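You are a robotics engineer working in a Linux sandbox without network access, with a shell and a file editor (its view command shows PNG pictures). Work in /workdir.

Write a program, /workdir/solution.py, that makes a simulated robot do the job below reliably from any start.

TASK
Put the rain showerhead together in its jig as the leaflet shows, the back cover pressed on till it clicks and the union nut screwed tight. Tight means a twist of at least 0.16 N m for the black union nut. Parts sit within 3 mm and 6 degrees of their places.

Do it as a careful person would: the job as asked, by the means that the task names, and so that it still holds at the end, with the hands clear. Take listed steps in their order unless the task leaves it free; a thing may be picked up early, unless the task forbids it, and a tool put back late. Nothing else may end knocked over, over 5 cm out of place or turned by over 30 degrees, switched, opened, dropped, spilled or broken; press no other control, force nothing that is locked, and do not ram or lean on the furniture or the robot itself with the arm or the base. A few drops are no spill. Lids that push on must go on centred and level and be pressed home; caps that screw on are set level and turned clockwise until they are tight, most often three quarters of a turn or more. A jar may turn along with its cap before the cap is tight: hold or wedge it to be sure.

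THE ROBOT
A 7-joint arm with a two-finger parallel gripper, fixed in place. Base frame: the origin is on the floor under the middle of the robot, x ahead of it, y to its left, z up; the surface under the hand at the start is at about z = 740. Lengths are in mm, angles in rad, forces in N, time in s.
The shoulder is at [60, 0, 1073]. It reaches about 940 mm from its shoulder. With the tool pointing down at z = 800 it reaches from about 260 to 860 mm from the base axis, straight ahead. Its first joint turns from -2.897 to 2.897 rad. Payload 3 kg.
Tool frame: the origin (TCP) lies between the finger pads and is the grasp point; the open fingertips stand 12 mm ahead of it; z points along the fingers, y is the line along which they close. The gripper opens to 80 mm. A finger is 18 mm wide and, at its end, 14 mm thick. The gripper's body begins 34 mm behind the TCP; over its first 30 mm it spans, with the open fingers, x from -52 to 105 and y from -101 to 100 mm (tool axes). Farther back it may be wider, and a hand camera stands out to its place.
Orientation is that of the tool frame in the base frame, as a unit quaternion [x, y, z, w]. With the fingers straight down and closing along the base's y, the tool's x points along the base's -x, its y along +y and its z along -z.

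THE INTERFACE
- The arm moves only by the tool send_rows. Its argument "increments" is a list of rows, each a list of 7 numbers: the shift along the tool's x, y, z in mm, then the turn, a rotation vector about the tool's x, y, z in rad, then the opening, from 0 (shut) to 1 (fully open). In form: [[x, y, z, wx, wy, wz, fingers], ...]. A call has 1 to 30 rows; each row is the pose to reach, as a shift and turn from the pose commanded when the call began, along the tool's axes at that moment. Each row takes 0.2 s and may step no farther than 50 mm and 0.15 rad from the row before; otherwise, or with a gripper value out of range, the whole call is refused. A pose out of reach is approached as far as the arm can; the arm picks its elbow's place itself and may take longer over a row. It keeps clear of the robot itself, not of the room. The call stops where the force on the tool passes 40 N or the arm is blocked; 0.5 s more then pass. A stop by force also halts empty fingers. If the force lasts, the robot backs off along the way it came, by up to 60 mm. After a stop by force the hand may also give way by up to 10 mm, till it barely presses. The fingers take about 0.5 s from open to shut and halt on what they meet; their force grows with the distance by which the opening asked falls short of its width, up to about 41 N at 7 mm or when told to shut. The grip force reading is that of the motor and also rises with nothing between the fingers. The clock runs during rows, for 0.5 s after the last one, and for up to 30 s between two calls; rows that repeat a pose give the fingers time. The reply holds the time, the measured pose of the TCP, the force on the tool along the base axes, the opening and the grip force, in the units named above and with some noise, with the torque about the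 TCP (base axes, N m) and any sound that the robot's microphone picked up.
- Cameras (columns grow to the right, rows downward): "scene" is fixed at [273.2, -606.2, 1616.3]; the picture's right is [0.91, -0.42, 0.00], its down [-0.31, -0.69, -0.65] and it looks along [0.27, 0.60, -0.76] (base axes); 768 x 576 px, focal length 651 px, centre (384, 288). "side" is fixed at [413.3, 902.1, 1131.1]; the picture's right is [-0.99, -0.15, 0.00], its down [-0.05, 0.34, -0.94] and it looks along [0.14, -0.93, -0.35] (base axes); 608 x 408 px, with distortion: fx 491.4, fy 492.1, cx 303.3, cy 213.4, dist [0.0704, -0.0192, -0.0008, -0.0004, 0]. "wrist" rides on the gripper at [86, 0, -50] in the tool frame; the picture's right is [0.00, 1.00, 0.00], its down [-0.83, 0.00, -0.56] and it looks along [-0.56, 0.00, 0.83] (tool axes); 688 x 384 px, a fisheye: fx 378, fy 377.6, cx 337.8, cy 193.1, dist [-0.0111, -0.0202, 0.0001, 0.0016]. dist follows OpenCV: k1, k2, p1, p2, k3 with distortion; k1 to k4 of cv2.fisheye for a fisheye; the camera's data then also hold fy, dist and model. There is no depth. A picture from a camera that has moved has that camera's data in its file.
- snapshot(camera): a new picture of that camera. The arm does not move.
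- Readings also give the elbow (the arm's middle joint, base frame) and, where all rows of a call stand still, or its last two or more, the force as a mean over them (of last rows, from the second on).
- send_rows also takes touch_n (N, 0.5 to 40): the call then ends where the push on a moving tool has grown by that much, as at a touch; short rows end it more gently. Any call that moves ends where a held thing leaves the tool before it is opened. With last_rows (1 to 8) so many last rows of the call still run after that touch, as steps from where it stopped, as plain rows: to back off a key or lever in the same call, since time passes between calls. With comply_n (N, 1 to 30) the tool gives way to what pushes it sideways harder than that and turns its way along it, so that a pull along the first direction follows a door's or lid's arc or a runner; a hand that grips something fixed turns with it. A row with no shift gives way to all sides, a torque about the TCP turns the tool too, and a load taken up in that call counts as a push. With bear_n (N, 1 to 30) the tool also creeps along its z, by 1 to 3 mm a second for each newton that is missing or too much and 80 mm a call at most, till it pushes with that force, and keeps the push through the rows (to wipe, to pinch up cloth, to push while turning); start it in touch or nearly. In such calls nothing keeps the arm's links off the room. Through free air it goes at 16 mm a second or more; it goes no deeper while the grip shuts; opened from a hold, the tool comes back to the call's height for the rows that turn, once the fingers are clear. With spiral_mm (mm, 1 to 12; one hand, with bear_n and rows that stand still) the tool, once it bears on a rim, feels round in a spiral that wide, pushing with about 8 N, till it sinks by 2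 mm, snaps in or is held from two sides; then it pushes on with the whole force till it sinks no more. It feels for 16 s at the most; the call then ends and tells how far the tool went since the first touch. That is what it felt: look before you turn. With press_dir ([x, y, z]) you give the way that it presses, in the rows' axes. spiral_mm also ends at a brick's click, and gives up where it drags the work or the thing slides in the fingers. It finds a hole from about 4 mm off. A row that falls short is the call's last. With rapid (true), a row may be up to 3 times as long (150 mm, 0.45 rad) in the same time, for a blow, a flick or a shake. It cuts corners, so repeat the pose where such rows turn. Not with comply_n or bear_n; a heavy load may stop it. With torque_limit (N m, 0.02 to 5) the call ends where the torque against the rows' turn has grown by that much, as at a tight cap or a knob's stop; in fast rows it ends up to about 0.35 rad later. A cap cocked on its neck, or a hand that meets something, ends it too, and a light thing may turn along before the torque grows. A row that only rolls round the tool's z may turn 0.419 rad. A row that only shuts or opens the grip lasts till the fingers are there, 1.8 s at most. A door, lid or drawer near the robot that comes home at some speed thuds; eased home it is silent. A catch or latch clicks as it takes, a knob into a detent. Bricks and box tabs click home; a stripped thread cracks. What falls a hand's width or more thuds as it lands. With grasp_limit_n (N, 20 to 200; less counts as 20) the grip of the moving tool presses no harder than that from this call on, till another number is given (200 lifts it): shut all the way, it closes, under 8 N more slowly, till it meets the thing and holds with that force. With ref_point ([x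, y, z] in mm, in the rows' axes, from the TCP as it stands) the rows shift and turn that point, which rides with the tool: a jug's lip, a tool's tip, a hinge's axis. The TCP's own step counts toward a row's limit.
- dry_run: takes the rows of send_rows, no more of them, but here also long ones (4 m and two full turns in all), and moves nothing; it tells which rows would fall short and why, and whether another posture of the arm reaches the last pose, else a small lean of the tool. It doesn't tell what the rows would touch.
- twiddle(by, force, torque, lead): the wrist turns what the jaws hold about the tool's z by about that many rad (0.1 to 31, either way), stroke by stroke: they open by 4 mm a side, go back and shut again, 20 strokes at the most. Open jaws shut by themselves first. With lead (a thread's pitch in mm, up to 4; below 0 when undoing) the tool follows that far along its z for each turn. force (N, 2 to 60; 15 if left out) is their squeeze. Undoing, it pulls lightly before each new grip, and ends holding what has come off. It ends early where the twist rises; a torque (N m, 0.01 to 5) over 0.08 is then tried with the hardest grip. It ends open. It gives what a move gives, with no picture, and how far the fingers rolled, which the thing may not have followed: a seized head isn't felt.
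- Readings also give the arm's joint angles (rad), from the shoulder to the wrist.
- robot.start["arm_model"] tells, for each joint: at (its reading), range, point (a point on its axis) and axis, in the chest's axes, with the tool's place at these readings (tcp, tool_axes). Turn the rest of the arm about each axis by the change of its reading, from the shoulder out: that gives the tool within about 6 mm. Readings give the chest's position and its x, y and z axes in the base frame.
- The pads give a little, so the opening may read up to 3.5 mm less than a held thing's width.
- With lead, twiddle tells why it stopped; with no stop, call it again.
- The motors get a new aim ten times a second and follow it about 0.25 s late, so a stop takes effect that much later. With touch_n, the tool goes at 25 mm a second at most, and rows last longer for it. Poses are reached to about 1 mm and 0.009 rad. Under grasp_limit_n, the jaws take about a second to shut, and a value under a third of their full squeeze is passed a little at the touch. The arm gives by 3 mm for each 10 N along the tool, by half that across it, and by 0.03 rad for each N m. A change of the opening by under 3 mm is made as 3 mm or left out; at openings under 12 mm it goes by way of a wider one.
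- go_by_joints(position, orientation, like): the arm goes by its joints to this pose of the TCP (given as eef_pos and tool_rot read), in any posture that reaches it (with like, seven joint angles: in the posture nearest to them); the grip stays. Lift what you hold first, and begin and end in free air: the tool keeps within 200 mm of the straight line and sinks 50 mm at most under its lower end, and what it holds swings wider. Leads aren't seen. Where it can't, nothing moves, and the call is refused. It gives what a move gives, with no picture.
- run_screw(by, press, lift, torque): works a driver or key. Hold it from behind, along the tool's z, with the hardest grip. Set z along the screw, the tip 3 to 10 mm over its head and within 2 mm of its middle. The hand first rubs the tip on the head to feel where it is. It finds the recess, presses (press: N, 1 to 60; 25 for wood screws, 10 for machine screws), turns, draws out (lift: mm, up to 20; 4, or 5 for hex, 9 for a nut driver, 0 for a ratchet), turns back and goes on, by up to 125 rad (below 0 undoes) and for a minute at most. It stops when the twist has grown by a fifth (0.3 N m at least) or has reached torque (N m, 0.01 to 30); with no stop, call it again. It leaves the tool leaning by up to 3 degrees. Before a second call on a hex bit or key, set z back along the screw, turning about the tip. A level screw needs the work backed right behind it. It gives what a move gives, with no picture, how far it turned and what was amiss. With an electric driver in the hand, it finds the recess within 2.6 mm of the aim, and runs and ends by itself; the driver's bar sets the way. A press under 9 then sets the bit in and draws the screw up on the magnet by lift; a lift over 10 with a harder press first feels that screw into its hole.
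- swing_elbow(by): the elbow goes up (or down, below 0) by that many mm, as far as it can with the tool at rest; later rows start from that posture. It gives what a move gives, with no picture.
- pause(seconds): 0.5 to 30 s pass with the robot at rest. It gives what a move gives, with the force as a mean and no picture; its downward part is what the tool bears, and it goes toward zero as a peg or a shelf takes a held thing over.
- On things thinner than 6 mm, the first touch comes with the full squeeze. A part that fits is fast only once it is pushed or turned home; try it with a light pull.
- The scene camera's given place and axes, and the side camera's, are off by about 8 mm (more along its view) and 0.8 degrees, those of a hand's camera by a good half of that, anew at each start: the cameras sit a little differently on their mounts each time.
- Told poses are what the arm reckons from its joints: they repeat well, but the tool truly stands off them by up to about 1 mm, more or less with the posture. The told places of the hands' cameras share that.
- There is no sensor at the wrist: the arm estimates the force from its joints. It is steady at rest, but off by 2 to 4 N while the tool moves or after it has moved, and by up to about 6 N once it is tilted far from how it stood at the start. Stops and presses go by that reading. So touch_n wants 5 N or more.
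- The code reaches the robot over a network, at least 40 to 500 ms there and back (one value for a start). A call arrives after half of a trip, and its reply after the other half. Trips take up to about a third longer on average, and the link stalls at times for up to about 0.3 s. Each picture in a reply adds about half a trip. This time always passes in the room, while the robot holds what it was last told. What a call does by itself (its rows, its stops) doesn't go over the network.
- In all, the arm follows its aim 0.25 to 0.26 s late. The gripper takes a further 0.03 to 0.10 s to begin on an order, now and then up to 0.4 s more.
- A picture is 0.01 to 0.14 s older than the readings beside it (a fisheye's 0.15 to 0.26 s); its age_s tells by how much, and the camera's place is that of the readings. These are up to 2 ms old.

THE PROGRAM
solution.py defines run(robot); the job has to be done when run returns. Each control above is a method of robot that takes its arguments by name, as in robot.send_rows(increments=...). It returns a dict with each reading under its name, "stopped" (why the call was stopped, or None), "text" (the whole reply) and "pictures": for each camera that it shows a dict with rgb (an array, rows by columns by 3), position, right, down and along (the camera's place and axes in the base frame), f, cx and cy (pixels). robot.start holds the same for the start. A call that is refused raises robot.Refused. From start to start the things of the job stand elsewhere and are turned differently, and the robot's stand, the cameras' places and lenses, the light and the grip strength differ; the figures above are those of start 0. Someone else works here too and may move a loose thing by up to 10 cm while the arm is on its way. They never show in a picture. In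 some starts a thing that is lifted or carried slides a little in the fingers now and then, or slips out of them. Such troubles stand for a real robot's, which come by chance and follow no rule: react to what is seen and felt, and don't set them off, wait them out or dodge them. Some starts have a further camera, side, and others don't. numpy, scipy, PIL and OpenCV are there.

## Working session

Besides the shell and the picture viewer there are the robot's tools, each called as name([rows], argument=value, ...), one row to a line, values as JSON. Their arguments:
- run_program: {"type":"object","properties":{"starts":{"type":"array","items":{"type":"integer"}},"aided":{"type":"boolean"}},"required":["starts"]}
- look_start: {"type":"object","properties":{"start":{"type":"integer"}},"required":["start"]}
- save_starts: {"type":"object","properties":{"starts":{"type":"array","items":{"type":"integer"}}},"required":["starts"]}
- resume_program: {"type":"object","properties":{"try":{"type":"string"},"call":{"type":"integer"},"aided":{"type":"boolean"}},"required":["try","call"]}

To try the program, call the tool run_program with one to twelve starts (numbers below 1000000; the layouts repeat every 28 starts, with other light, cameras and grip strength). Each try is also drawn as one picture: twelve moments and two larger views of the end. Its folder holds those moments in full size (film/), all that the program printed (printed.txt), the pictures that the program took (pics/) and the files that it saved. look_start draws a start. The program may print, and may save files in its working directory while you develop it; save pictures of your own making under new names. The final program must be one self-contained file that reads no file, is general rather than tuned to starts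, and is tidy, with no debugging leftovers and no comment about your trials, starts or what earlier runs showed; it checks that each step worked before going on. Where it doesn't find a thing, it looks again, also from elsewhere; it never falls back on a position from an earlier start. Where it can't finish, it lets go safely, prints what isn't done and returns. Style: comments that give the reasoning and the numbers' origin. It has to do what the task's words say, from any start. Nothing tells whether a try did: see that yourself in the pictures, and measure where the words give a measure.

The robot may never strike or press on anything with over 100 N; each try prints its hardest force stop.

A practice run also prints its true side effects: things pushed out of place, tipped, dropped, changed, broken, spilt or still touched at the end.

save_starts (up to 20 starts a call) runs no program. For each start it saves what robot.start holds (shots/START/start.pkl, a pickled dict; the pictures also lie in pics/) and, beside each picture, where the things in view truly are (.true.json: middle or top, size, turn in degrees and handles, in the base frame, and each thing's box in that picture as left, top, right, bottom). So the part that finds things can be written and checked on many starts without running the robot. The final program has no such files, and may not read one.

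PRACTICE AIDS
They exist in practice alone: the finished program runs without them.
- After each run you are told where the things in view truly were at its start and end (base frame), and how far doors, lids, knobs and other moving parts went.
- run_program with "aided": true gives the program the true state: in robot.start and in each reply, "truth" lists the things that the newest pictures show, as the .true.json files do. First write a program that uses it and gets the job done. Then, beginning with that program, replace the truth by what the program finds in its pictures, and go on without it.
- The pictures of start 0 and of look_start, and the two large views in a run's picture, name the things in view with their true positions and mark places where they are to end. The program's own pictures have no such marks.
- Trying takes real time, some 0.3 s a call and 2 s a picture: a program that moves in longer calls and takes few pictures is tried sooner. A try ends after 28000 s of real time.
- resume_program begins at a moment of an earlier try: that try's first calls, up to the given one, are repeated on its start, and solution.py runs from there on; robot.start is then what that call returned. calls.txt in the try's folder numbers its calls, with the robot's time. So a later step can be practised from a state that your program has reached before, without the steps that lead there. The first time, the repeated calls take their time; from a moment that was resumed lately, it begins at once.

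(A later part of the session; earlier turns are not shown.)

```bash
            _note('   ->', r, r and (_d6(p.where), 'proper' if p.kind is p.proper else ('side', 'head')[TIPPED[p.proper].index(p.kind)]), [(u['centre'], u['yaw'], u['tilt']) for u in b], 'best', sorted(_SUP)[::-1][:4])
        if name == 'clues': _note('   ->', [_d6(c) for c in r])
        if name == 'nut_height': _note('   ->', round(r, 1))
""")
s=s.replace("        try: r = f(self, *a, **k)","        if name == 'examine': del _SUP[:]\n        try: r = f(self, *a, **k)")
s=s.replace("_FITS = []","_FITS = []; _SUP = []").replace("    _FITS.append(","    _SUP.append(round(float(s), 2)); _FITS.append(")
s=s.replace("'find', 'plate_in')","'find', 'plate_in', 'examine', 'clues', 'find_leaflet')")
s=s.replace("'find_all', 'find', 'plan'","'find_all', 'plan'")
s=s.replace("        if p.name == best['held']: job.held = p\n","        if p.name == best['held']: job.held = p\n        if best.get('kinds', {}).get(p.name): p.kind = TIPPED[p.proper][best['kinds'][p.name] - 1]\n    job.places = best.get('places') or [u['where'][:2, 3] for u in first['parts'].values() if u['where'] is not None]\n")
s=s.replace("    job = Job(robot); best = None","    job = Job(robot); best = first = None; job.setback = None").replace("                if n <= call: best = st\n","                if n <= call: best = st\n                if name == 'take' and first is None: first = st\n")
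open('/workdir/dev/wrap.py','w').write(s)
s=open('/workdir/dev/lib.py').read()
s=s.replace("            if p.name==st['held']: job.held=p\n","            if p.name==st['held']: job.held=p\n            if st.get('kinds',{}).get(p.name): p.kind=TIPPED[p.proper][st['kinds'][p.name]-1]\n")
open('/workdir/dev/lib.py','w').write(s)
E
python /tmp/e.py; ./build.sh; grep -h -A3 "FIT check_grip" ../runs/027*/dev.txt | grep -B0 -A0 "xx"; grep -h "grip<take" ../runs/027*/dev.txt | grep -E "w=1[5-7]" | sed 's/.*w=//' | tr '\n' ' '; grep -h "FIT inspect" ../runs/027*/dev.txt | sed 's/.*s=//; s/est.*true//' | awk '{print $8,$1,$2,$3,$4,$5,$6,$7}' | sort | tr '\n' ';' | cut -c1-3500
```

```text
1519 solution.py
17.9/40.9    16.1/2.1    15.0/4.6    15.2/3.5    15.8/3.6    15.8/3.3    black 0.41 d=[-0.6 -0.5 -0.5 0.6 1.1 -0.0];black 0.51 d=[0.6 -0.4 -0.2 0.8 1.1 0.0];black 0.53 d=[-0.1 -0.9 -0.2 -0.3 0.8 0.0];black 0.54 d=[-0.0 -0.6 0.2 0.0 -0.3 -0.0];black 0.56 d=[1.3 0.3 0.3 -0.0 -0.1 0.0];black 0.57 d=[-1.1 -0.1 -0.0 0.2 -0.4 -0.0];blue 0.73 d=[-0.1 -0.0 0.1 -0.4 -0.0 -0.2];blue 0.75 d=[-0.3 -0.1 0.5 0.4 0.1 -0.1];blue 0.76 d=[-0.1 0.4 -0.2 0.7 -0.1 0.1];blue 0.77 d=[0.0 -0.0 0.2 -0.4 0.3 0.2];blue 0.78 d=[-0.3 0.3 0.4 -0.1 -0.1 -0.0];blue 0.81 d=[-0.2 -0.3 0.2 -1.0 0.0 -0.0];blue 0.81 d=[-0.4 0.2 0.3 -1.0 0.3 -0.0];blue 0.82 d=[-0.1 0.1 0.4 -0.1 0.1 -0.1];blue 0.82 d=[-0.2 -0.1 0.3 -0.4 -0.0 -0.1];blue 0.85 d=[0.4 -0.3 0.3 -1.0 -0.1 0.0];blue 0.86 d=[-0.0 -0.1 -0.1 0.3 0.0 0.0];blue 0.86 d=[0.1 0.3 0.2 0.3 0.1 0.0];chrome 0.62 d=[-1.2 -0.1 -0.2 -0.3 -0.7 0.0];chrome 0.72 d=[-0.4 -0.3 0.0 0.4 -0.2 0.0];chrome 0.76 d=[0.0 -0.3 0.1 0.2 -0.1 -0.0];chrome 0.77 d=[0.3 0.1 0.3 -0.4 0.2 -0.0];chrome 0.85 d=[-0.2 -0.4 0.0 -0.3 -0.3 -0.0];chrome 0.96 d=[0.1 -0.2 0.3 0.7 -0.1 0.0];green 0.63 d=[-1.2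 0.4 0.1 -0.1 -0.3 0.0];green 0.66 d=[-1.2 -0.8 0.2 0.4 0.2 -0.0];green 0.66 d=[-1.3 0.4 -0.1 -0.1 -0.2 0.0];green 0.73 d=[-0.9 -0.4 0.0 -0.1 -0.4 -0.0];green 0.75 d=[0.0 1.0 -0.1 -0.4 -0.5 0.0];green 0.80 d=[-2.3 -0.1 0.2 -0.1 -0.2 0.0];grey 0.36 d=[-0.4 -3.3 0.0 -0.4 1.1 -2.6];grey 0.77 d=[-0.3 -0.7 0.4 0.0 0.2 0.0];grey 0.78 d=[0.2 -0.0 0.3 -0.5 -0.1 0.1];grey 0.78 d=[0.3 -0.0 0.1 -0.5 0.1 -0.3];grey 0.79 d=[0.4 -0.4 0.2 -0.7 0.3 -0.0];grey 0.80 d=[0.1 -0.2 0.3 -0.7 0.1 -0.0];grey 0.81 d=[-0.3 -0.5 0.6 -0.0 0.1 0.0];grey 0.81 d=[0.2 0.1 0.2 -0.2 0.0 -0.1];grey 0.83 d=[-0.1 0.2 0.4 -0.7 -0.1 -0.0];grey 0.83 d=[0.1 0.2 0.0 0.8 -0.0 -0.1];grey 0.84 d=[-0.1 -0.4 0.6 0.2 0.0 0.1];grey 0.84 d=[-0.4 -0.4 0.4 0.1 0.4 0.1];grey 0.84 d=[0.2 -0.0 0.5 0.2 -0.0 0.1];red 0.54 d=[-0.7 0.8 -0.1 0.1 0.2 0.0];red 0.64 d=[0.2 0.4 0.0 0.1 1.0 0.0];red 0.65 d=[0.1 -1.0 -0.1 0.1 -0.5 0.0];red 0.68 d=[-1.0 -0.6 -0.1 -0.3 0.4 0.0];red 0.76 d=[-2.8 -0.9 -0.4 0.1 -0.3 -0.0];red 0.82 d=[-0.5 0.8 -0.0 0.8 0.5 -0.0];shower 0.83 d=[0.5 1.3 0.6 0.0 0.0 0.2];shower 0.85 d=[-0.4 -0.2 0.7 -0.1 0.2 -0.1];shower 0.89 d=[-1.5 -0.5 1.1 0.1 0.0 0.2];shower 0.89 d=[0.0 -0.0 0.8 0.2 0.0 -0.1];shower 0.89 d=[0.1 -0.4 1.2 0.1 0.0 0.1];shower 0.92 d=[0.1 -0.5 0.6 0.0 0.2 0.0];white 0.93 d=[0.1 -0.1 0.4 -0.1 0.3 0.0];white 0.95 d=[-0.1 -0.1 0.5 0.0 -0.1 0.5];white 0.95 d=[-0.1 0.1 0.2 -0.2 -0.1 0.0];white 0.96 d=[-0.3 -0.4 0.5 -0.0 0.1 -0.3];white 0.97 d=[-0.3 0.2 0.3 -0.3 0.4 0.1];white 0.98 d=[-0.2 -0.2 -0.1 0.0 0.2 -0.1];
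```

```bash
cd /workdir/dev; wc -l src/*.py; cat src/a_head.py src/b_shapes.py
```

```text
   65 src/a_head.py
   82 src/b_shapes.py
  244 src/c_vision.py
  151 src/d_parts.py
  179 src/e_arm.py
   95 src/f_plan.py
  603 src/g_job.py
 1419 total
import copy
import itertools
from dataclasses import dataclass, replace

import cv2
import numpy as np
from scipy.optimize import least_squares
from scipy.spatial import ConvexHull
from scipy.spatial.transform import Rotation

rad = np.radians
TABLE = 740.0                       # height of the table, from the task


# ---------------------------------------------------------------- poses (4 x 4, mm)

def pose(at=(0, 0, 0), turn=(0, 0, 0)):
    """Pose from a place and a rotation vector."""
    t = np.eye(4)
    t[:3, :3] = Rotation.from_rotvec(turn).as_matrix()
    t[:3, 3] = at
    return t


def upright(x, y, z, yaw=0.0):
    return pose((x, y, z), (0, 0, yaw))


def raised(t, dz):
    return pose((0, 0, dz)) @ t


def inv(t):
    return np.linalg.inv(t)


def apply(t, points):
    return np.asarray(points, float) @ t[:3, :3].T + t[:3, 3]


def six(t):
    """Place and rotation vector of a pose, in one row."""
    return np.r_[t[:3, 3], Rotation.from_matrix(t[:3, :3]).as_rotvec()]


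def nudged(t, d):
    """A pose shifted and turned along its own axes."""
    return t @ pose(d[:3], d[3:])


def yaw_of(t):
    return np.arctan2(t[1, 0], t[0, 0])


def tilt_of(t):
    return np.arccos(np.clip(t[2, 2], -1, 1))


def wrap(angle, period=2 * np.pi):
    return (angle + period / 2) % period - period / 2


def ramp(value, zero, one):
    """0 at `zero`, 1 at `one`, and straight between."""
    return np.clip((value - zero) / (one - zero), 0, 1)


# ---------------------------------------------------------------- shapes

def block(*levels):
    """Corners of a convex block from levels (z, half length, half width)."""
    return np.array([(i * a, j * b, z) for z, a, b in levels for i in (-1, 1) for j in (-1, 1)], float)


def barrel(*levels):
    """Corners of a convex round body from levels (z, radius)."""
    angles = np.linspace(0, 2 * np.pi, 36, endpoint=False)
    return np.array([(r * np.cos(a), r * np.sin(a), z) for z, r in levels for a in angles])


def disc(x, y, z, radius, shade):
    """Rim of a round mark: rows of point, tangent and shade (1: lighter than round it, -1: darker)."""
    a = np.linspace(0, 2 * np.pi, max(8, int(4 * radius)), endpoint=False)
    one = np.ones_like(a)
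    return np.c_[x + radius * np.cos(a), y + radius * np.sin(a), z * one,
                 -np.sin(a), np.cos(a), 0 * one, shade * one]


def moved(where, mark):
    return np.c_[apply(where, mark[:, :3]), mark[:, 3:6] @ where[:3, :3].T, mark[:, 6]]


def faces_of(corners):
    return np.unique(ConvexHull(corners).equations.round(6), axis=0)


class Shape:
    """Convex solids with flat marks on them, and points along all their edges to look for in a picture.

    Edges under `lowest` are left out; `repeats` are the shifts by which the marks repeat."""

    def __init__(self, solids=(), marks=(), spacing=2.0, lowest=-1.0, repeats=()):
        self.solids, self.marks, self.spacing = list(solids), list(marks), spacing
        self.repeats = [pose(sign * np.array(shift)) for shift in repeats for sign in (-1, 1)]
        self.faces = [faces_of(s) for s in solids]
        rows = [np.c_[m, np.tile([0, 0, 0, 1, 0, 0, 0, -1], (len(m), 1))] for m in marks]
        for corners in solids:
            hull = ConvexHull(corners)
            for i, (triangle, neighbours) in enumerate(zip(hull.simplices, hull.neighbors)):
                for k, j in enumerate(neighbours):
                    one, other = hull.equations[i], hull.equations[j]
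                    if j < i or one[:3] @ other[:3] > 0.9999:
                        continue
                    a, b = corners[np.delete(triangle, k)]
                    length = np.linalg.norm(b - a)
                    n = max(1, round(length / spacing))
                    rows += [[np.r_[a + (b - a) * (m + 0.5) / n, (b - a) / length, 0, one, other]] for m in range(n)]
        rows = np.vstack(rows)
        rows = rows[rows[:, 2] > lowest]
        self.points, self.tangents, self.shades = rows[:, :3], rows[:, 3:6], rows[:, 6]
        self.sides = rows[:, 7:11], rows[:, 11:]

    def narrowed(self, factor):
        """The shape squeezed along its y."""
        return Shape([s * (1, factor, 1) for s in self.solids],
                     [m * (1, factor, 1, 1, factor, 1, 1) for m in self.marks], self.spacing)

    def placed(self, where):
        return Shape([apply(where, s) for s in self.solids], [moved(where, m) for m in self.marks], self.spacing)

    def outline(self, eye):
        """Which points lie on a mark or on a solid's outline, and unhidden, as seen from `eye`."""
        one, other = (side @ np.r_[eye, 1] > 0 for side in self.sides)
        index = np.flatnonzero(one != other)
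        for faces in self.faces:
            index = index[~hidden(self.points[index], eye, faces, -0.25)]
        return index


def hidden(points, eye, faces, grow):
    """Whether the lines from the points to the eye pass through a convex solid, grown by `grow` mm."""
    here = points @ faces[:, :3].T + faces[:, 3] - grow
    change = here - (faces[:, :3] @ eye + faces[:, 3] - grow)
    cross = here / np.where(np.abs(change) < 1e-9, 1e-9, change)
    enter = np.where(change > -1e-9, cross, 0).max(1, initial=0)
    leave = np.where(change > -1e-9, 1, cross).min(1, initial=1)
    return enter < leave
```

```bash
cd /workdir/dev; cat src/c_vision.py src/d_parts.py
```

```text
# ---------------------------------------------------------------- pictures

# The wrist camera's told seat in the tool frame; its columns are right, down and along.
CAMERA = np.array([[0, -0.8268, -0.5625, 86], [1, 0, 0, 0], [0, -0.5625, 0.8268, -50], [0, 0, 0, 1]])


def finger(opening, side):
    """What one finger hides: the pad, and the link that slants outward behind it (tool frame)."""
    return np.array([(x, side * (opening / 2 + y), z) for x in (-9.5, 9.5)
                     for y, z in ((-0.5, 12.5), (14, 12.5), (-0.5, -40), (14, -40))]), \
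        np.array([(x, side * (opening / 2 + y), z) for x in (-11, 11)
                  for y, z in ((10, -4), (15, -4), (10, -45), (42, -45))])


def paints_of(rgb):
    """How much each pixel looks like each material (0 to 1), with the table as the reference for cast and light."""
    r, g, b = np.log(cv2.GaussianBlur(rgb, (0, 0), 0.7) + 6).transpose(2, 0, 1)
    green, warm, light = g - (r + b) / 2, r - b, (r + g + b) / 3
    # `green` is 0.2 on the table, 0.7 on the limiter, -0.2 on the washer and 0 on all that is grey.
    plain = (np.abs(green - 0.21) < 0.11) & (np.abs(warm - 0.05) < 0.3)
    if plain.mean() > 0.01:
        warm, light = warm - np.median(warm[plain]), light - np.median(light[plain])
    plain = (plain & (light > -0.9)).astype(np.float32)
    light = light - cv2.blur(light * plain, (91, 91)) / (cv2.blur(plain, (91, 91)) + 0.01)
    untinted, dark = ramp(np.abs(warm), 0.35, 0.2), ramp(light, -0.55, -0.85)
    neutral = untinted * ramp(np.abs(green - 0.01), 0.11, 0.06)
    return {"table": untinted * ramp(green, 0.07, 0.13) * ramp(green, 0.42, 0.32) * (1 - dark),
            "black": np.maximum(neutral * ramp(light, 0.25, 0.05), dark),
            "pale": neutral * ramp(light, -0.4, -0.1),
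            "chrome": neutral,
            "blue": ramp(warm, -0.35, -0.6),
            "red": ramp(warm, 0.25, 0.45) * ramp(green, 0.0, -0.08),
            "wood": ramp(warm, 0.2, 0.4) * ramp(np.abs(green - 0.08), 0.2, 0.12),
            "green": ramp(green, 0.36, 0.5)}


class View:
    """A picture with its camera, and the solids that stand in the way."""

    def __init__(self, picture, mount=np.eye(4), opening=None):
        self.rgb = picture["rgb"].astype(np.float32)
        self.told = np.eye(4)
        self.told[:3, :3] = Rotation.from_matrix(np.c_[picture["right"], picture["down"], picture["along"]]).as_matrix()
        self.told[:3, 3] = picture["position"]
        self.mount = mount              # how the camera truly sits against its told place
        self.focal = np.array([picture["f"], picture.get("fy", picture["f"])])
        self.centre = np.array([picture["cx"], picture["cy"]])
        self.fisheye = picture["dist"] if picture.get("model") == "fisheye" else None
        self.tool = self.told @ inv(CAMERA)
        self.blockers = []
        self.free = np.ones(self.rgb.shape[:2], np.float32)     # 0 where something known fills the picture
        self._slopes = {}
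        self.paints = paints_of(self.rgb)
        if opening is not None:
            self.block([s for side in (-1, 1) for s in finger(opening, side)], self.tool)

    @property
    def eye(self):
        return (self.told @ self.mount)[:3, 3]

    def block(self, solids, where):
        """Notes solids whose place is known: they hide edges, and are not taken for anything else."""
        for corners in solids:
            corners = apply(where, corners)
            self.blockers.append(faces_of(corners))
            # Straight edges bend in a fisheye, so points between the corners are drawn too.
            ends = corners[ConvexHull(corners).simplices]
            points = np.vstack([ends[:, 0] + f * (ends[:, k] - ends[:, 0]) for k in (1, 2) for f in np.linspace(0, 1, 5)])
            hull = cv2.convexHull(np.round(self.project(points)).astype(np.int32))
            cv2.fillConvexPoly(self.free, hull, 0)
            cv2.polylines(self.free, [hull], True, 0, 7)

    def past(self, things):
        """The same view with further (solids, pose) pairs blocked."""
        view = copy.copy(self)
        view.blockers, view.free = list(self.blockers), self.free.copy()
        for solids, where in things:
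            view.block(solids, where)
        return view

    def project(self, points):
        q = apply(inv(self.told @ self.mount), points)
        if self.fisheye is None:
            return q[..., :2] / np.maximum(q[..., 2:], 1e-6) * self.focal + self.centre
        radius = np.hypot(q[..., 0], q[..., 1]) + 1e-9
        angle = np.minimum(np.arctan2(radius, q[..., 2]), 1.4)
        bent = angle * np.polyval([*self.fisheye[::-1], 1], angle ** 2)
        return q[..., :2] * (bent / radius)[..., None] * self.focal + self.centre

    def sees(self, points, border=4):
        uv = self.project(points)
        seen = ((uv > border) & (uv < np.array(self.rgb.shape[1::-1]) - 1 - border)).all(-1)
        for faces in self.blockers:
            seen[seen] = ~hidden(points[seen], self.eye, faces, 0.7)
        return seen

    def slopes(self, blur):
        """Colour gradients (rows, columns, direction, colour) as parts of the local brightness."""
        if blur not in self._slopes:
            soft = cv2.GaussianBlur(self.rgb, (0, 0), blur)
            scale = np.hypot(blur, 1) / 8 / (cv2.GaussianBlur(self.rgb.mean(2), (0, 0), 2 + blur) + 25)
            self._slopes[blur] = np.stack([cv2.Sobel(soft, -1, *d) * scale[..., None] for d in ((1, 0), (0, 1))], 2)
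        return self._slopes[blur]


def sample(image, uv):
    """Bilinear values of an image at an array of pixel places; 0 outside it."""
    uv = uv.astype(np.float32)
    return cv2.remap(image, uv[..., 0], uv[..., 1], cv2.INTER_LINEAR)


def strength(slope, shades):
    """How strong an edge is, from the colour slope across it; a mark counts only with the right sign."""
    grey = slope.mean(-1)
    tint = np.linalg.norm(slope - grey[..., None], axis=-1)
    return np.where(shades == 0, np.hypot(grey, 1.5 * tint), np.maximum(grey * shades, 0))


class Edges:
    """The edge points of a shape that one view shows, and how they move in it with the shape's pose."""

    def __init__(self, view, shape, where):
        index = shape.outline(apply(inv(where), view.eye))
        index = index[view.sees(apply(where, shape.points[index]))]
        self.view, self.where = view, where
        self.points, self.shades = shape.points[index], shape.shades[index]
        # Marks, edges along x and other edges each have an equal say, however few their points.
        self.groups = np.where(self.shades != 0, 0, 1 + (np.abs(shape.tangents[index, 0]) < 0.7))
        self.uv = view.project(apply(where, self.points))
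        along = view.project(apply(where, self.points + 0.1 * shape.tangents[index])) - self.uv
        # Marks run anticlockwise seen from above, so that this normal points into them.
        self.normals = along[:, ::-1] * (1, -1) / (np.linalg.norm(along, axis=1, keepdims=True) + 1e-9)

    def motion(self):
        """Pixels per mm and per rad (points, 2, 6) for a nudge of the shape along its own axes."""
        columns = [self.view.project(apply(nudged(self.where, d), self.points)) for d in np.eye(6) * 1e-4]
        return (np.stack(columns, -1) - self.uv[..., None]) / 1e-4

    def offsets(self, reach):
        """For each point: how far along its normal the best edge nearby lies (pixels), and its strength."""
        steps = np.arange(-2 * reach - 1, 2 * reach + 1.01, 0.5)
        uv = self.uv[:, None] + steps[:, None] * self.normals[:, None]
        slopes = self.view.slopes(0.7)
        slope = sum(sample(np.ascontiguousarray(slopes[:, :, k]), uv) * self.normals[:, k, None, None] for k in (0, 1))
        s = strength(slope, self.shades[:, None])
        before, middle, after = s[:, :-2], s[:, 1:-1], s[:, 2:]
        peaks = middle * ((middle >= before) & (middle > after))
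        best = np.arange(len(s)), (peaks * np.exp(-0.5 * (steps[1:-1] / reach) ** 2)).argmax(1)
        fine = 0.25 * (before - after)[best] / np.minimum((before - 2 * middle + after)[best], -1e-6)
        return steps[1:-1][best[1]] + np.clip(fine, -0.25, 0.25), peaks[best]


CLEAR_EDGE = 0.08       # strength of a plain edge; grain and soft shadows stay under a third of it


def search(views, shape, where, spread):
    """Rough pose: tries many nudges within about two spreads, on ever sharper edges."""
    seen = [(edges, edges.motion()) for edges in (Edges(view, shape, where) for view in views) if len(edges.uv) >= 12]
    if not seen:
        return where
    random = np.random.default_rng(0)
    best = np.zeros((1, 6))
    for blur, share, count in ((3, 1, 1500), (2, 0.3, 700), (1.2, 0.12, 500), (1.2, 0.05, 300)):
        tries = np.vstack([best, best[np.arange(count) % len(best)] + random.normal(size=(count, 6)) * spread * share])
        score = -0.003 * ((tries / spread) ** 2).sum(1)
        for edges, motion in seen:
            some = slice(None, None, 1 + len(edges.uv) // 300)
            places = edges.uv[some] + np.einsum("nij,kj->kni", motion[some], tries)
            slopes = edges.view.slopes(blur)
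            slope = sum(sample(np.ascontiguousarray(slopes[:, :, k]), places) * edges.normals[some, k, None] for k in (0, 1))
            s = strength(slope, edges.shades[some])
            score += (s / (s + CLEAR_EDGE)).mean(1) / len(seen)
        best = tries[np.argsort(-score)[:20]]
    return nudged(where, best[0])


def refine(views, shape, where, guess, spread):
    """Least squares on the edge offsets, held near `guess` by `spread`.

    Returns the pose and its support: the share of edge points that the pictures bear out."""
    support = 0.0
    for reach in (3, 2, 1.5, 1, 1, 1):
        seen = [edges for edges in (Edges(view, shape, where) for view in views) if len(edges.uv) >= 12]
        if not seen:
            return where, 0.0
        rows = np.vstack([np.einsum("ni,nij->nj", edges.normals, edges.motion()) for edges in seen])
        misses, strengths = np.hstack([edges.offsets(reach) for edges in seen])
        weights = ramp(strengths, CLEAR_EDGE / 4, CLEAR_EDGE)
        borne = (np.abs(misses) < 1.2) * ramp(weights, 0, 0.4)
        groups = np.concatenate([edges.groups for edges in seen])
        support = np.mean([borne[groups == g].mean() for g in range(3) if (groups == g).sum() >= 4])
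        astray, firmness, step = six(inv(guess) @ where), 1 / np.square(spread), np.zeros(6)
        for _ in range(4):
            w = weights / (1 + ((misses - rows @ step) / (0.5 * reach)) ** 2)
            step = np.linalg.solve(rows.T * w @ rows + np.diag(firmness), rows.T * w @ misses - firmness * astray)
        where = nudged(where, step)
    return where, support


def fit(view, shape, guess, spread, *more_views):
    """Pose of a shape near `guess`; spread: how far off that may be along its own axes, in mm and degrees."""
    spread = np.r_[spread[:3], rad(spread[3:])] + 1e-4
    views = [view, *more_views]
    best = refine(views, shape, search(views, shape, guess, spread), guess, spread)
    # Where marks repeat, a fit may sit one mark off: step to a neighbour for as long as that fits better.
    while shape.repeats and spread[0] > 2 and best[1] > 0.3:
        shifted = max((refine(views, shape, best[0] @ step, best[0] @ step, spread) for step in shape.repeats),
                      key=lambda f: f[1])
        if shifted[1] < best[1] + 0.02:
            break
        best = shifted
    return best


def spots(view, bands, z, centre, reach, yaws, extent):
    """Places within `reach` of `centre` where the picture, flattened onto height z, shows a pattern of paints.

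    bands(x, y) gives (paint, mask) pairs over the pattern's own axes, out to `extent` mm.
    Returns (score, pose on the table) pairs, the best first."""
    cell = 2.0 if extent < 60 else 4.0
    steps = np.arange(-reach - extent, reach + extent, cell)
    x, y = np.meshgrid(centre[0] + steps, centre[1] + steps)
    points = np.dstack([x, y, np.full_like(x, z)])
    uv = view.project(points)
    seen = sample(view.free, uv)
    flat = {paint: sample(view.paints[paint], uv) * seen for paint, _ in bands(x, y)}
    steps = np.arange(-(extent // cell), extent // cell + 1) * cell
    u, v = np.meshgrid(steps, steps)
    best, best_yaw = np.zeros(x.shape), np.zeros(x.shape)
    for yaw in yaws:
        score = 1.0
        for paint, mask in bands(u * np.cos(yaw) + v * np.sin(yaw), v * np.cos(yaw) - u * np.sin(yaw)):
            hits, looked = (cv2.filter2D(image, -1, np.float32(mask / mask.sum()), borderType=cv2.BORDER_CONSTANT)
                            for image in (flat[paint], seen))
            # A fifth of the thing may be out of sight, and half of the table round it.
            score = score * hits / np.maximum(looked, 0.5 if paint == "table" else 0.8)
        best_yaw[score > best] = yaw
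        best = np.maximum(best, score)
    peaks = (best > 0.15) & (best == cv2.dilate(best, np.ones((9, 9))))
    peaks &= np.maximum(np.abs(x - centre[0]), np.abs(y - centre[1])) <= reach
    found = [(best[i], upright(x[i], y[i], TABLE, best_yaw[i])) for i in zip(*np.nonzero(peaks))]
    return sorted(found, key=lambda f: -f[0])


# ---------------------------------------------------------------- the parts
# Sizes are in mm, measured in close-up pictures. A part's frame lies in the middle of its foot,
# with z up and x along it. The plate's x runs along its pockets.

POCKETS = (-63, -24, 24, 63)
PLATE_FOOT = 10.0                   # the jig's board is this thick


def pocket_dots(y):
    return [disc(14 * i, y + 8 * j, 4, 1.7, 1) for i in range(-5, 6) for j in (-1, 0, 1)]


def strip_dots(pitch, radius):
    return [disc(x, y, 5.8, radius, -1) for x in range(-70, 71, pitch) for y in (-9.5, 9.5)]


PLATE = Shape(marks=[dot for y in POCKETS for dot in pocket_dots(y)], repeats=[(14, 0, 0), (0, 8, 0)])
RIM = 15.5                          # height of the plate's rim over its foot
COVER_TOP, NECK_TOP = 35.0, 64.0    # likewise, with the cover on
# The jig's board and frame, then the plate: its centre post and the four sides of its rim.
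JIG = [block((-10, 108, 108), (0, 108, 108)), block((0, 100, 100), (7, 100, 100)), block((0, 7, 4), (29, 7, 4)),
       *[apply(upright(0, 0, 0, k * np.pi / 2), block((0, 3, 90), (RIM, 3, 90)) + (87, 0, 0)) for k in range(4)]]
# The leaflet is a sheet of 420 by 300 mm that leans back by 30 degrees; x points away from the reader.
SHEET = apply(pose((0, 0, 3), (0, rad(30), 0)), block((0, 0.5, 210), (300, 0.5, 210)))
LEAFLET = Shape([SHEET], spacing=6)
LEAFLET_STAND = np.vstack([SHEET, block((0, 95, 210)) + (95, 0, 0)])


@dataclass(eq=False)
class Kind:
    """What a kind of part looks like and how it is taken."""
    shape: Shape
    paint: str
    patch: tuple        # length, width and height of the patch of that paint which it shows from above
    ways: int           # how many turns about its z look alike; round parts are planned in 24
    width: float        # between the fingers
    tips: float         # height of the fingertips over its foot
    alongs: tuple = (0,)        # places along its x where it may be held
    pinch: float = 0.0          # the opening asked for to hold it

    @property
    def opening(self):
        return self.width + (9 if self.ways == 2 else 13)


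STRIP = block((0, 78, 14), (5.8, 78, 14)), block((5.8, 58, 4.6), (14.2, 58, 4.6), (15, 57.2, 3.8))
GREY = Kind(Shape(STRIP, strip_dots(14, 1.45), repeats=[(14, 0, 0)]), "pale", (156, 28, 6), 2, 9.2, 8.8, (0, -22, 22, -44, 44))
# The blue strips pass the centre post, so they are held beside their middle.
BLUE = Kind(Shape(STRIP, strip_dots(28, 1.95)), "blue", (156, 28, 6), 2, 9.2, 7.8, (-22, 22, -44, 44))
SPREADER = Kind(Shape([block((0, 71.2, 12.3), (0.7, 71.9, 13), (9.5, 71.9, 13), (10.2, 71.2, 12.3))],
                      [disc(x, 0, 10.2, 2.3, -1) for x in POCKETS]), "pale", (144, 26, 6), 2, 26, 2.5, (0, -42, 42))
COVER = Kind(Shape([block((0, 89.8, 89.8), (21, 89.8, 89.8), (24, 85.6, 85.6)), barrel((24, 16.2), (52, 16.2))],
                   [disc(0, 0, 51.9, 10.2, -1)], 3), "black", (180, 180, 14), 4, 34, 30)
LIMITER = Kind(Shape([barrel((0, 8.6), (1.1, 9.7), (11.3, 9.7), (12, 9))], [], 1), "green", (20, 20, 6), 24, 19.5, 5)
# The rubber washer would squash under a full grip, so it is only pinched.
WASHER = Kind(Shape([barrel((0, 8.6), (1.1, 9.7), (9.3, 9.7), (10.2, 8.8))], [disc(0, 0, 10.2, 5.8, 0)], 1),
              "red", (20, 20, 5), 24, 19.4, 4, pinch=15.9)
# The ball mirrors what is round it, so only the stem's edges are looked for.
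BALL = Kind(Shape([barrel((0, 9.6), (5, 9.6)), barrel((5, 9.6), (8, 11.5), (13, 12.5), (18, 11.5), (22, 8.7), (23.3, 6.8)),
                   barrel((23.3, 6.8), (30, 6.8)), barrel((30, 9.1), (31, 10), (42.7, 10), (44.2, 9.3))],
                  [disc(0, 0, 44.2, 6.25, -1)], 1, lowest=23), "chrome", (21, 21, 32), 24, 19.6, 32)
NUT = Kind(Shape([barrel((0, 20), (1, 21.1), (25.8, 21.1), (28.2, 18.7))], [disc(0, 0, 28.2, 10.7, 0)], 1.5),
           "black", (42, 42, 16), 24, 42, 13)


def tipped(kind, degrees, **changes):
    """A round part tipped over towards x, as a kind of its own."""
    turn = pose(turn=(0, rad(degrees), 0))
    corners = apply(turn, np.vstack(kind.shape.solids))
    low, high = corners.min(0), corners.max(0)
    return replace(kind, shape=kind.shape.placed(pose((-(low[0] + high[0]) / 2, 0, -low[2])) @ turn), **changes)


# How each round part may lie after a fall: on its side, and on its head. The ball joint rests on ball and stem.
TIPPED = {LIMITER: (tipped(LIMITER, 90, ways=1, tips=1.5, alongs=(3,)), tipped(LIMITER, 180, tips=1.5)),
          WASHER: (tipped(WASHER, 90, ways=1, tips=1.5, alongs=(3,)), tipped(WASHER, 180, tips=1.5)),
          BALL: (tipped(BALL, 95, ways=1, tips=2, alongs=(14,)), tipped(BALL, 180, tips=30)),
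          NUT: (tipped(NUT, 90, ways=1, tips=9), tipped(NUT, 180, tips=7))}


def jig_spots(view, centre, reach):
    """The black plate in its wooden frame."""
    def bands(x, y):
        r = np.maximum(np.abs(x), np.abs(y))
        return ("black", r < 89), ("wood", (r > 93) & (r < 108)), ("table", (r > 115) & (r < 124))
    return spots(view, bands, TABLE + 17, centre, reach, rad(np.arange(0, 90, 3)), 177)


def leaflet_spots(view, centre, facing):
    """The leaflet's lower margin, with the table in front of it; x points away from the robot."""
    def bands(x, y):
        return ("pale", (x > 0) & (x < 12) & (np.abs(y) < 210)), ("table", (x > -12) & (x < 0) & (np.abs(y) < 240))
    return spots(view, bands, TABLE, centre, 300, facing + rad(np.arange(-45, 45, 2)), 243)


def part_spots(view, kind, centre, reach):
    """A patch of the part's paint and size with the table all round it."""
    length, width, height = kind.patch

    def bands(x, y):
        r = np.hypot(x, y) - width / 2 if kind.ways > 4 else np.maximum(np.abs(x) - length / 2, np.abs(y) - width / 2)
        return (kind.paint, r < -1), ("table", (r > 7) & (r < 16))
    yaws = [0] if kind.ways > 4 else rad(np.arange(0, 360 / kind.ways, 6))
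    return spots(view, bands, TABLE + height, centre, reach, yaws, np.hypot(length, width) / 2 + 23)


def cover_spots(view, kind, plate):
    """Places on the back cover, beside its neck, where something breaks its smooth top."""
    top, (_, width, height) = raised(plate, COVER_TOP), kind.patch
    view = view.past([([barrel((0, 19), (31, 19))], top)])
    inside = np.zeros_like(view.free)
    cv2.fillConvexPoly(inside, cv2.convexHull(np.int32(view.project(apply(top, block((0, 81, 81)))))), 1)
    edges = ramp(strength(np.linalg.norm(view.slopes(1.2), axis=2), 0), CLEAR_EDGE / 4, CLEAR_EDGE)
    view.paints = {"edge": cv2.dilate(edges * inside * view.free, np.ones((5, 5)))}
    found = spots(view, lambda x, y: [("edge", np.hypot(x, y) < width / 2 + 3)], top[2, 3] + 8, plate[:2, 3], 120, [0], width)
    return [(score, raised(where, top[2, 3] - TABLE)) for score, where in found]


def shows_dots(view, where):
    """Whether the limiter's upper face has the six dark dots, which lie on a ring of 5.6 mm radius."""
    ring = sample(view.rgb[..., 1], view.project(apply(where, barrel((12, 5.6))))[None])
    return ring.min() < 0.7 * ring.max()


def plate_in(view, near):
    """The face plate's pose as one view shows it, or None: first the jig's frame, then the dots in the pockets."""
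    for _, jig in jig_spots(view, near, 70)[:1]:
        where, support = max((fit(view, PLATE, jig @ upright(0, 0, PLATE_FOOT, turn), (5, 5, 4, 0.5, 0.5, 1.5))
                              for turn in (0, np.pi / 2)), key=lambda f: f[1])
        if support > 0.8:
            return where
    return None


def calibrate(views, sightings):
    """The camera's mount and the plate's pose that make all sightings of the plate agree, and the worst miss."""
    corners = block((4, 60, 60))
    first = sightings[0]
    sightings = [s @ upright(0, 0, 0, np.pi * (s[:3, 0] @ first[:3, 0] < 0)) for s in sightings]
    seen = [apply(inv(v.told @ v.mount) @ s, corners) for v, s in zip(views, sightings)]

    def misses(x):
        plate = apply(nudged(first, x[6:]), corners)
        sighted = [apply(v.told @ pose(x[:3], x[3:6]), s) for v, s in zip(views, seen)]
        # The views tell the plate's height only to about 1 mm, so the table's height has a say in it.
        return np.r_[(sighted - plate).ravel(), plate[:, 2].mean() - (TABLE + PLATE_FOOT + 4)]

    result = least_squares(misses, np.zeros(12), x_scale=[1, 1, 1, 0.01, 0.01, 0.01] * 2)
    return pose(result.x[:3], result.x[3:6]), nudged(first, result.x[6:]), np.abs(result.fun).max()
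```

```bash
cd /workdir/dev; cat src/e_arm.py src/f_plan.py
```

```text
# ---------------------------------------------------------------- the arm

SHOULDER = np.array([60.0, 0.0, 1073.0])
DOWNWARD = np.diag([-1.0, 1.0, -1.0, 1.0])


def hand(at=(0, 0, 0), yaw=0.0, lean=0.0, roll=0.0):
    """Tool pose with the fingers down and the camera looking towards `yaw`.

    `lean` swings the fingertips forward, the way the camera looks; `roll` swings them sideways."""
    return upright(*at, yaw) @ pose(turn=(0, -lean, 0)) @ pose(turn=(roll, 0, 0)) @ DOWNWARD


STRAIGHT_DOWN = -34                 # the lean, in degrees, at which the wrist camera looks straight down


def looking_at(point, distance, yaw, lean=0.0):
    """Tool pose that has a point on the wrist camera's axis."""
    return hand(point, yaw, lean) @ pose(-apply(CAMERA, (0, 0, distance)))


def bearing(point):
    return np.arctan2(point[1], point[0])


def swing_and_twist(tool):
    """The rotation vector that takes straight down to the tool's z, and its yaw against its bearing from the base."""
    axis = np.cross((0, 0, -1), tool[:3, 2])
    swing = axis * np.arccos(np.clip(-tool[2, 2], -1, 1)) / (np.linalg.norm(axis) + 1e-12)
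    yaw = yaw_of(pose(turn=-swing) @ tool @ DOWNWARD)
    return swing, wrap(yaw - bearing(tool[:2, 3]) - np.mean(TWIST)) + np.mean(TWIST)


TWIST = (-1.75, 3.3)                # the last joint's range in these terms, less 0.33 rad at either end


def spare_reach(tool):
    """How far the wrist is inside the arm's reach: it lies 207 mm behind the TCP and 88 mm beside the forearm's end,
    which comes 719 mm from the shoulder."""
    d = apply(tool, (0, 0, -207)) - SHOULDER
    span = np.hypot(d[2], np.hypot(d[0], d[1]) - 88)
    return min(719 - span, span - 230)


def between(start, end, step=40.0):
    """Poses from `start` (left out) to `end`, one row apart, on a line that keeps off the robot's own base."""
    (swing, twist), (end_swing, end_twist) = swing_and_twist(start), swing_and_twist(end)
    inner = min(340, np.hypot(*start[:2, 3]), np.hypot(*end[:2, 3]))

    def at(f):
        place = start[:3, 3] + f * (end[:3, 3] - start[:3, 3])
        place[:2] *= max(1, inner / np.hypot(*place[:2]))
        yaw = bearing(place) + twist + f * (end_twist - twist)
        return pose(place, swing + f * (end_swing - swing)) @ hand(yaw=yaw)

    count = max(1, int(np.ceil(np.linalg.norm(end[:3, 3] - start[:3, 3]) / step)))
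    while True:
        poses = [at(f) for f in np.linspace(0, 1, count + 1)]
        steps = np.array([six(inv(a) @ b) for a, b in zip(poses, poses[1:])])
        if np.linalg.norm(steps[:, :3], axis=1).max() < 45 and np.linalg.norm(steps[:, 3:], axis=1).max() < 0.13:
            return poses[1:]
        count += 1 + count // 8


class Setback(Exception):
    """A step went wrong in a way that looking again and trying anew may mend."""


class Stuck(Exception):
    """The job cannot go on."""


class Arm:
    def __init__(self, robot):
        self.robot = robot
        self.reading = robot.start
        self.opening = min(80.0, robot.start["grip_width"])      # as last asked
        self.heard = ""
        self.mount = np.eye(4)
        self.bias = np.zeros(3)     # the camera's told place and the tool's differ by up to a millimetre

    @property
    def tool(self):
        return pose(self.reading["eef_pos"] + self.bias, Rotation.from_quat(self.reading["tool_rot"]).as_rotvec())

    @property
    def width(self):
        return self.reading["grip_width"]

    def send(self, rows, **options):
        """Runs rows of shift and turn; says whether they ran to their end."""
        rows = [[*map(float, row), self.opening / 80] for row in rows]
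        self.reading = self.robot.send_rows(increments=rows, **options)
        self.heard += str(self.reading.get("heard", ""))
        return not self.reading["stopped"] and "out of reach" not in self.reading["text"]

    def follow(self, poses, **options):
        """Goes through poses; says whether it got to the last.

        Rows count from the measured pose, so that small errors never add up. Twenty to a call
        keep the turn within a call under half a revolution."""
        for first in range(0, len(poses), 20):
            back = inv(self.tool)
            if not self.send([six(back @ p) for p in poses[first:first + 20]], **options):
                return False
        return True

    def move(self, *targets, step=40.0):
        """Goes through free air by way of the given poses."""
        # The arm lags and would cut the corners, so it rests for a row at each.
        poses = [p for a, b in zip((self.tool, *targets), targets) for p in between(a, b, step) + [b]]
        if not self.follow(poses):
            raise Setback(f"the arm did not get through ({self.reading['stopped'] or 'out of reach'})")

    def unwind(self):
        """Sweeps close to the shoulder twist the upper arm bit by bit; this takes the twist out. Only for high poses."""
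        if abs(self.reading["joint angles"][2]) > 0.4:
            b = bearing(self.tool[:2, 3])
            self.move(hand((520 * np.cos(b), 520 * np.sin(b), 1100), b))
            self.reading = self.robot.go_by_joints(position=[*map(float, self.reading["eef_pos"])],
                                                   orientation=[*map(float, self.reading["tool_rot"])],
                                                   like=[float(b), 0, 0, 2, 0, 1.2, 0])

    def settle(self, target, within=0.5):
        """The joints stick and slip by most of a millimetre: corrects until the tool stands right sideways."""
        for attempt in range(6):
            miss = six(inv(self.tool) @ target)
            shift = target[:3, 3] - self.tool[:3, 3]
            if np.hypot(*shift[:2]) < within + 0.1 * attempt and abs(shift[2]) < 1 and np.abs(miss[3:]).max() < 0.007:
                return
            # A full correction of a small miss tends to overshoot.
            self.move(target if np.linalg.norm(shift) > 3 else nudged(self.tool, 0.7 * miss))

    def lower(self, distance, touch=7.0):
        """Feels straight down in rows of 2 mm; says whether it touched."""
        return not self.follow(between(self.tool, raised(self.tool, -distance), 2.0), touch_n=touch)

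    def sink_to(self, target, aim, slack):
        """Lowers a part from `aim` mm over its place into it; says whether it got within `slack` of the bottom."""
        self.settle(raised(target, aim + 2.5))
        zero = np.array(self.reading["ft_force"])
        self.lower(aim + 4.5)
        if self.tool[2, 3] - target[2, 3] > slack:
            self.send([np.zeros(6)] * 2, bear_n=6, spiral_mm=4, press_dir=[*map(float, -self.tool[2, :3])])
        sunk = self.tool[2, 3] - target[2, 3] < slack
        # A push to the side that is left would drag the work along when the hand rises.
        for _ in range(4):
            push = (self.reading["ft_force"] - zero) * (1, 1, 0)
            if np.linalg.norm(push) > 4.5:
                self.send([np.r_[push / 5 @ self.tool[:3, :3], 0, 0, 0]] * 2)
        return sunk

    def press(self, enough):
        """Pushes straight down, 3 N more at a time, until enough() or the arm's own limit; then lets up.

        Pushing down, the arm also pushes outward with a third of the force, so each step takes that back.
        It gives by about 2 N per mm downward and 4 N per mm sideways."""
        zero, gone = np.array(self.reading["ft_force"]), np.zeros(3)
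        while not enough() and gone[2] > -26:
            step = np.r_[(self.reading["ft_force"] - zero)[:2] / 4, -1.5] - 0.4 * upright(0, 0, 0, bearing(self.tool[:2, 3]))[:3, 0]
            gone += step
            if not self.send([np.r_[step @ self.tool[:3, :3], 0, 0, 0]] * 3):
                gone[:] = 0         # after a stop by force the arm has let up by itself
                break
        back = -gone @ self.tool[:3, :3]
        self.send([np.r_[back * f, 0, 0, 0] for f in np.linspace(0.2, 1, 5)])

    def grip(self, opening, **options):
        self.opening = float(np.clip(opening, 0, 80))
        self.send([np.zeros(6)] * 2, **options)

    def look(self):
        reply = self.robot.snapshot(camera="wrist")
        self.heard += str(reply.get("heard", ""))
        view = View(reply["pictures"]["wrist"], self.mount, self.width)
        self.bias = view.tool[:3, 3] - self.reading["eef_pos"]
        return view


# ---------------------------------------------------------------- room for the hand

def lattice(xs, ys, zs):
    """Points at most 9 mm apart on the faces of a box."""
    axes = [np.linspace(a, b, 1 + int(np.ceil((b - a) / 9))) for a, b in (xs, ys, zs)]
    points = np.stack(np.meshgrid(*axes), -1).reshape(-1, 3)
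    return points[((points == points.min(0)) | (points == points.max(0))).any(1)]


# The hand behind the fingers (tool frame): its body, the wrist camera on its bracket, and a box at the rear.
BODY = np.vstack([lattice((-22, 22), (-101, 101), (-34, -34)), lattice((-32, 32), (-101, 101), (-60, -60)),
                  lattice((-32, 32), (-101, 101), (-100, -100)), lattice((76, 112), (-18, 18), (-84, -50)),
                  lattice((32, 76), (-18, 18), (-66, -66)), lattice((-55, -32), (-36, 36), (-84, -48))])


def finger_points(opening):
    y = opening / 2
    one = np.vstack([lattice((-9, 9), (y, y + 14.5), (-12, 12)), lattice((-10, 10), (y + 32, y + 32), (-26, -26))])
    return np.vstack([one, one * (1, -1, 1)])


class Room:
    """Convex obstacles, given as (solids, pose) pairs."""

    def __init__(self, things):
        solids = [apply(where, corners) for group, where in things for corners in group]
        self.solids = [(faces_of(s), s.min(0) - 30, s.max(0) + 30) for s in solids]

    def clearance(self, points):
        """The least distance of the points from the obstacles, up to 30 mm; below 0 inside one."""
        least = 30.0
        for faces, low, high in self.solids:
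            near = points[((points > low) & (points < high)).all(1)]
            if len(near):
                least = min(least, (near @ faces[:, :3].T + faces[:, 3]).max(1).min())
        return least


def grip_at(kind, along, turn=0, lean=0, roll=0):
    """Tool pose in a part's frame (mm and degrees), with the lowest corner of the pads at the height of the tips."""
    tool = hand((along, 0, 0), rad(turn), rad(lean), rad(roll))
    return raised(tool, kind.tips - apply(tool, block((12, 9, kind.width / 2 + 3)))[:, 2].min())


def grips(kind):
    """Ways to hold a part, as (cost, tool pose in the part's frame), the plainest first.

    Leaning gains reach. Rolling also takes the hand's long body away from the leaflet, but only a strip's
    rib is thin enough to turn into such a grip. The cover's neck is round, so the hand may turn about it."""
    rolls = (0, 5, -5, 10, -10, 14, -14) if kind in (GREY, BLUE) else (0,)
    turns = (0, 15, -15, 30, -30, 45) if kind is COVER else (0, 180) if kind.ways == 1 else (0,)
    leans = (0, 6, -6, 12, -12, 18, -18, 24, -24, 30, -30, -36)
    found = [(abs(lean) / 10 + abs(roll) / 3 + abs(wrap(turn, 180)) / 60 + 0.3 * rank, grip_at(kind, along, turn, lean, roll))
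             for lean, roll, turn, (rank, along) in itertools.product(leans, rolls, turns, enumerate(kind.alongs))]
    return sorted(found, key=lambda f: f[0])


def tipping_grip(kind):
    """The grip that stands a tipped part up. With more lean, the back of the hand would meet the table."""
    return grip_at(kind, kind.alongs[0] + 7, lean=-47)


def squared(grasp, kind):
    """The grip once the fingers have centred the part between them and turned it square to their pads."""
    across = grasp[:3, 1] * (1, 1, 0) if kind.ways > 2 else np.array([0, np.sign(grasp[1, 1]), 0])
    across = across / np.linalg.norm(across)
    tips = apply(grasp, (0, 0, 9))
    grasp = pose(tips, np.cross(grasp[:3, 1], across)) @ pose(-tips) @ grasp
    return pose(-across * (grasp[:3, 3] @ across)) @ grasp


def strain(tool):
    """What a pose costs the arm: very much if it is out of reach, no end if the last joint would be at its stop."""
    twist, spare = swing_and_twist(tool)[1], spare_reach(tool)
    # A steep lean uses up some of that joint's range, and one with the fingers outward stretches the wrist straight.
    low, high = (-0.8, 2.1) if tilt_of(tool @ DOWNWARD) > rad(42) else TWIST
    if not low < twist < high:
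        return np.inf
    return ramp(spare, 20, 6) + 0.1 * abs(twist - 0.4) + (100 - spare) * (spare < 6)


def crowding(clearance):
    """What it costs to come near something: nothing from 12 mm on, and steeply more under 3 mm."""
    return 2 * ramp(clearance, 12, 3) + 3 * max(0, 3 - clearance)


def alike(kind, where):
    return [where @ upright(0, 0, 0, 2 * np.pi * k / kind.ways) for k in range(kind.ways)]


def coincide(one, other, kind):
    """Whether two poses are the same place for a kind of part."""
    return np.hypot(*(one - other)[:2, 3]) < 14 and (kind.ways > 4 or abs(wrap(yaw_of(one) - yaw_of(other), np.pi)) < 0.2)
```

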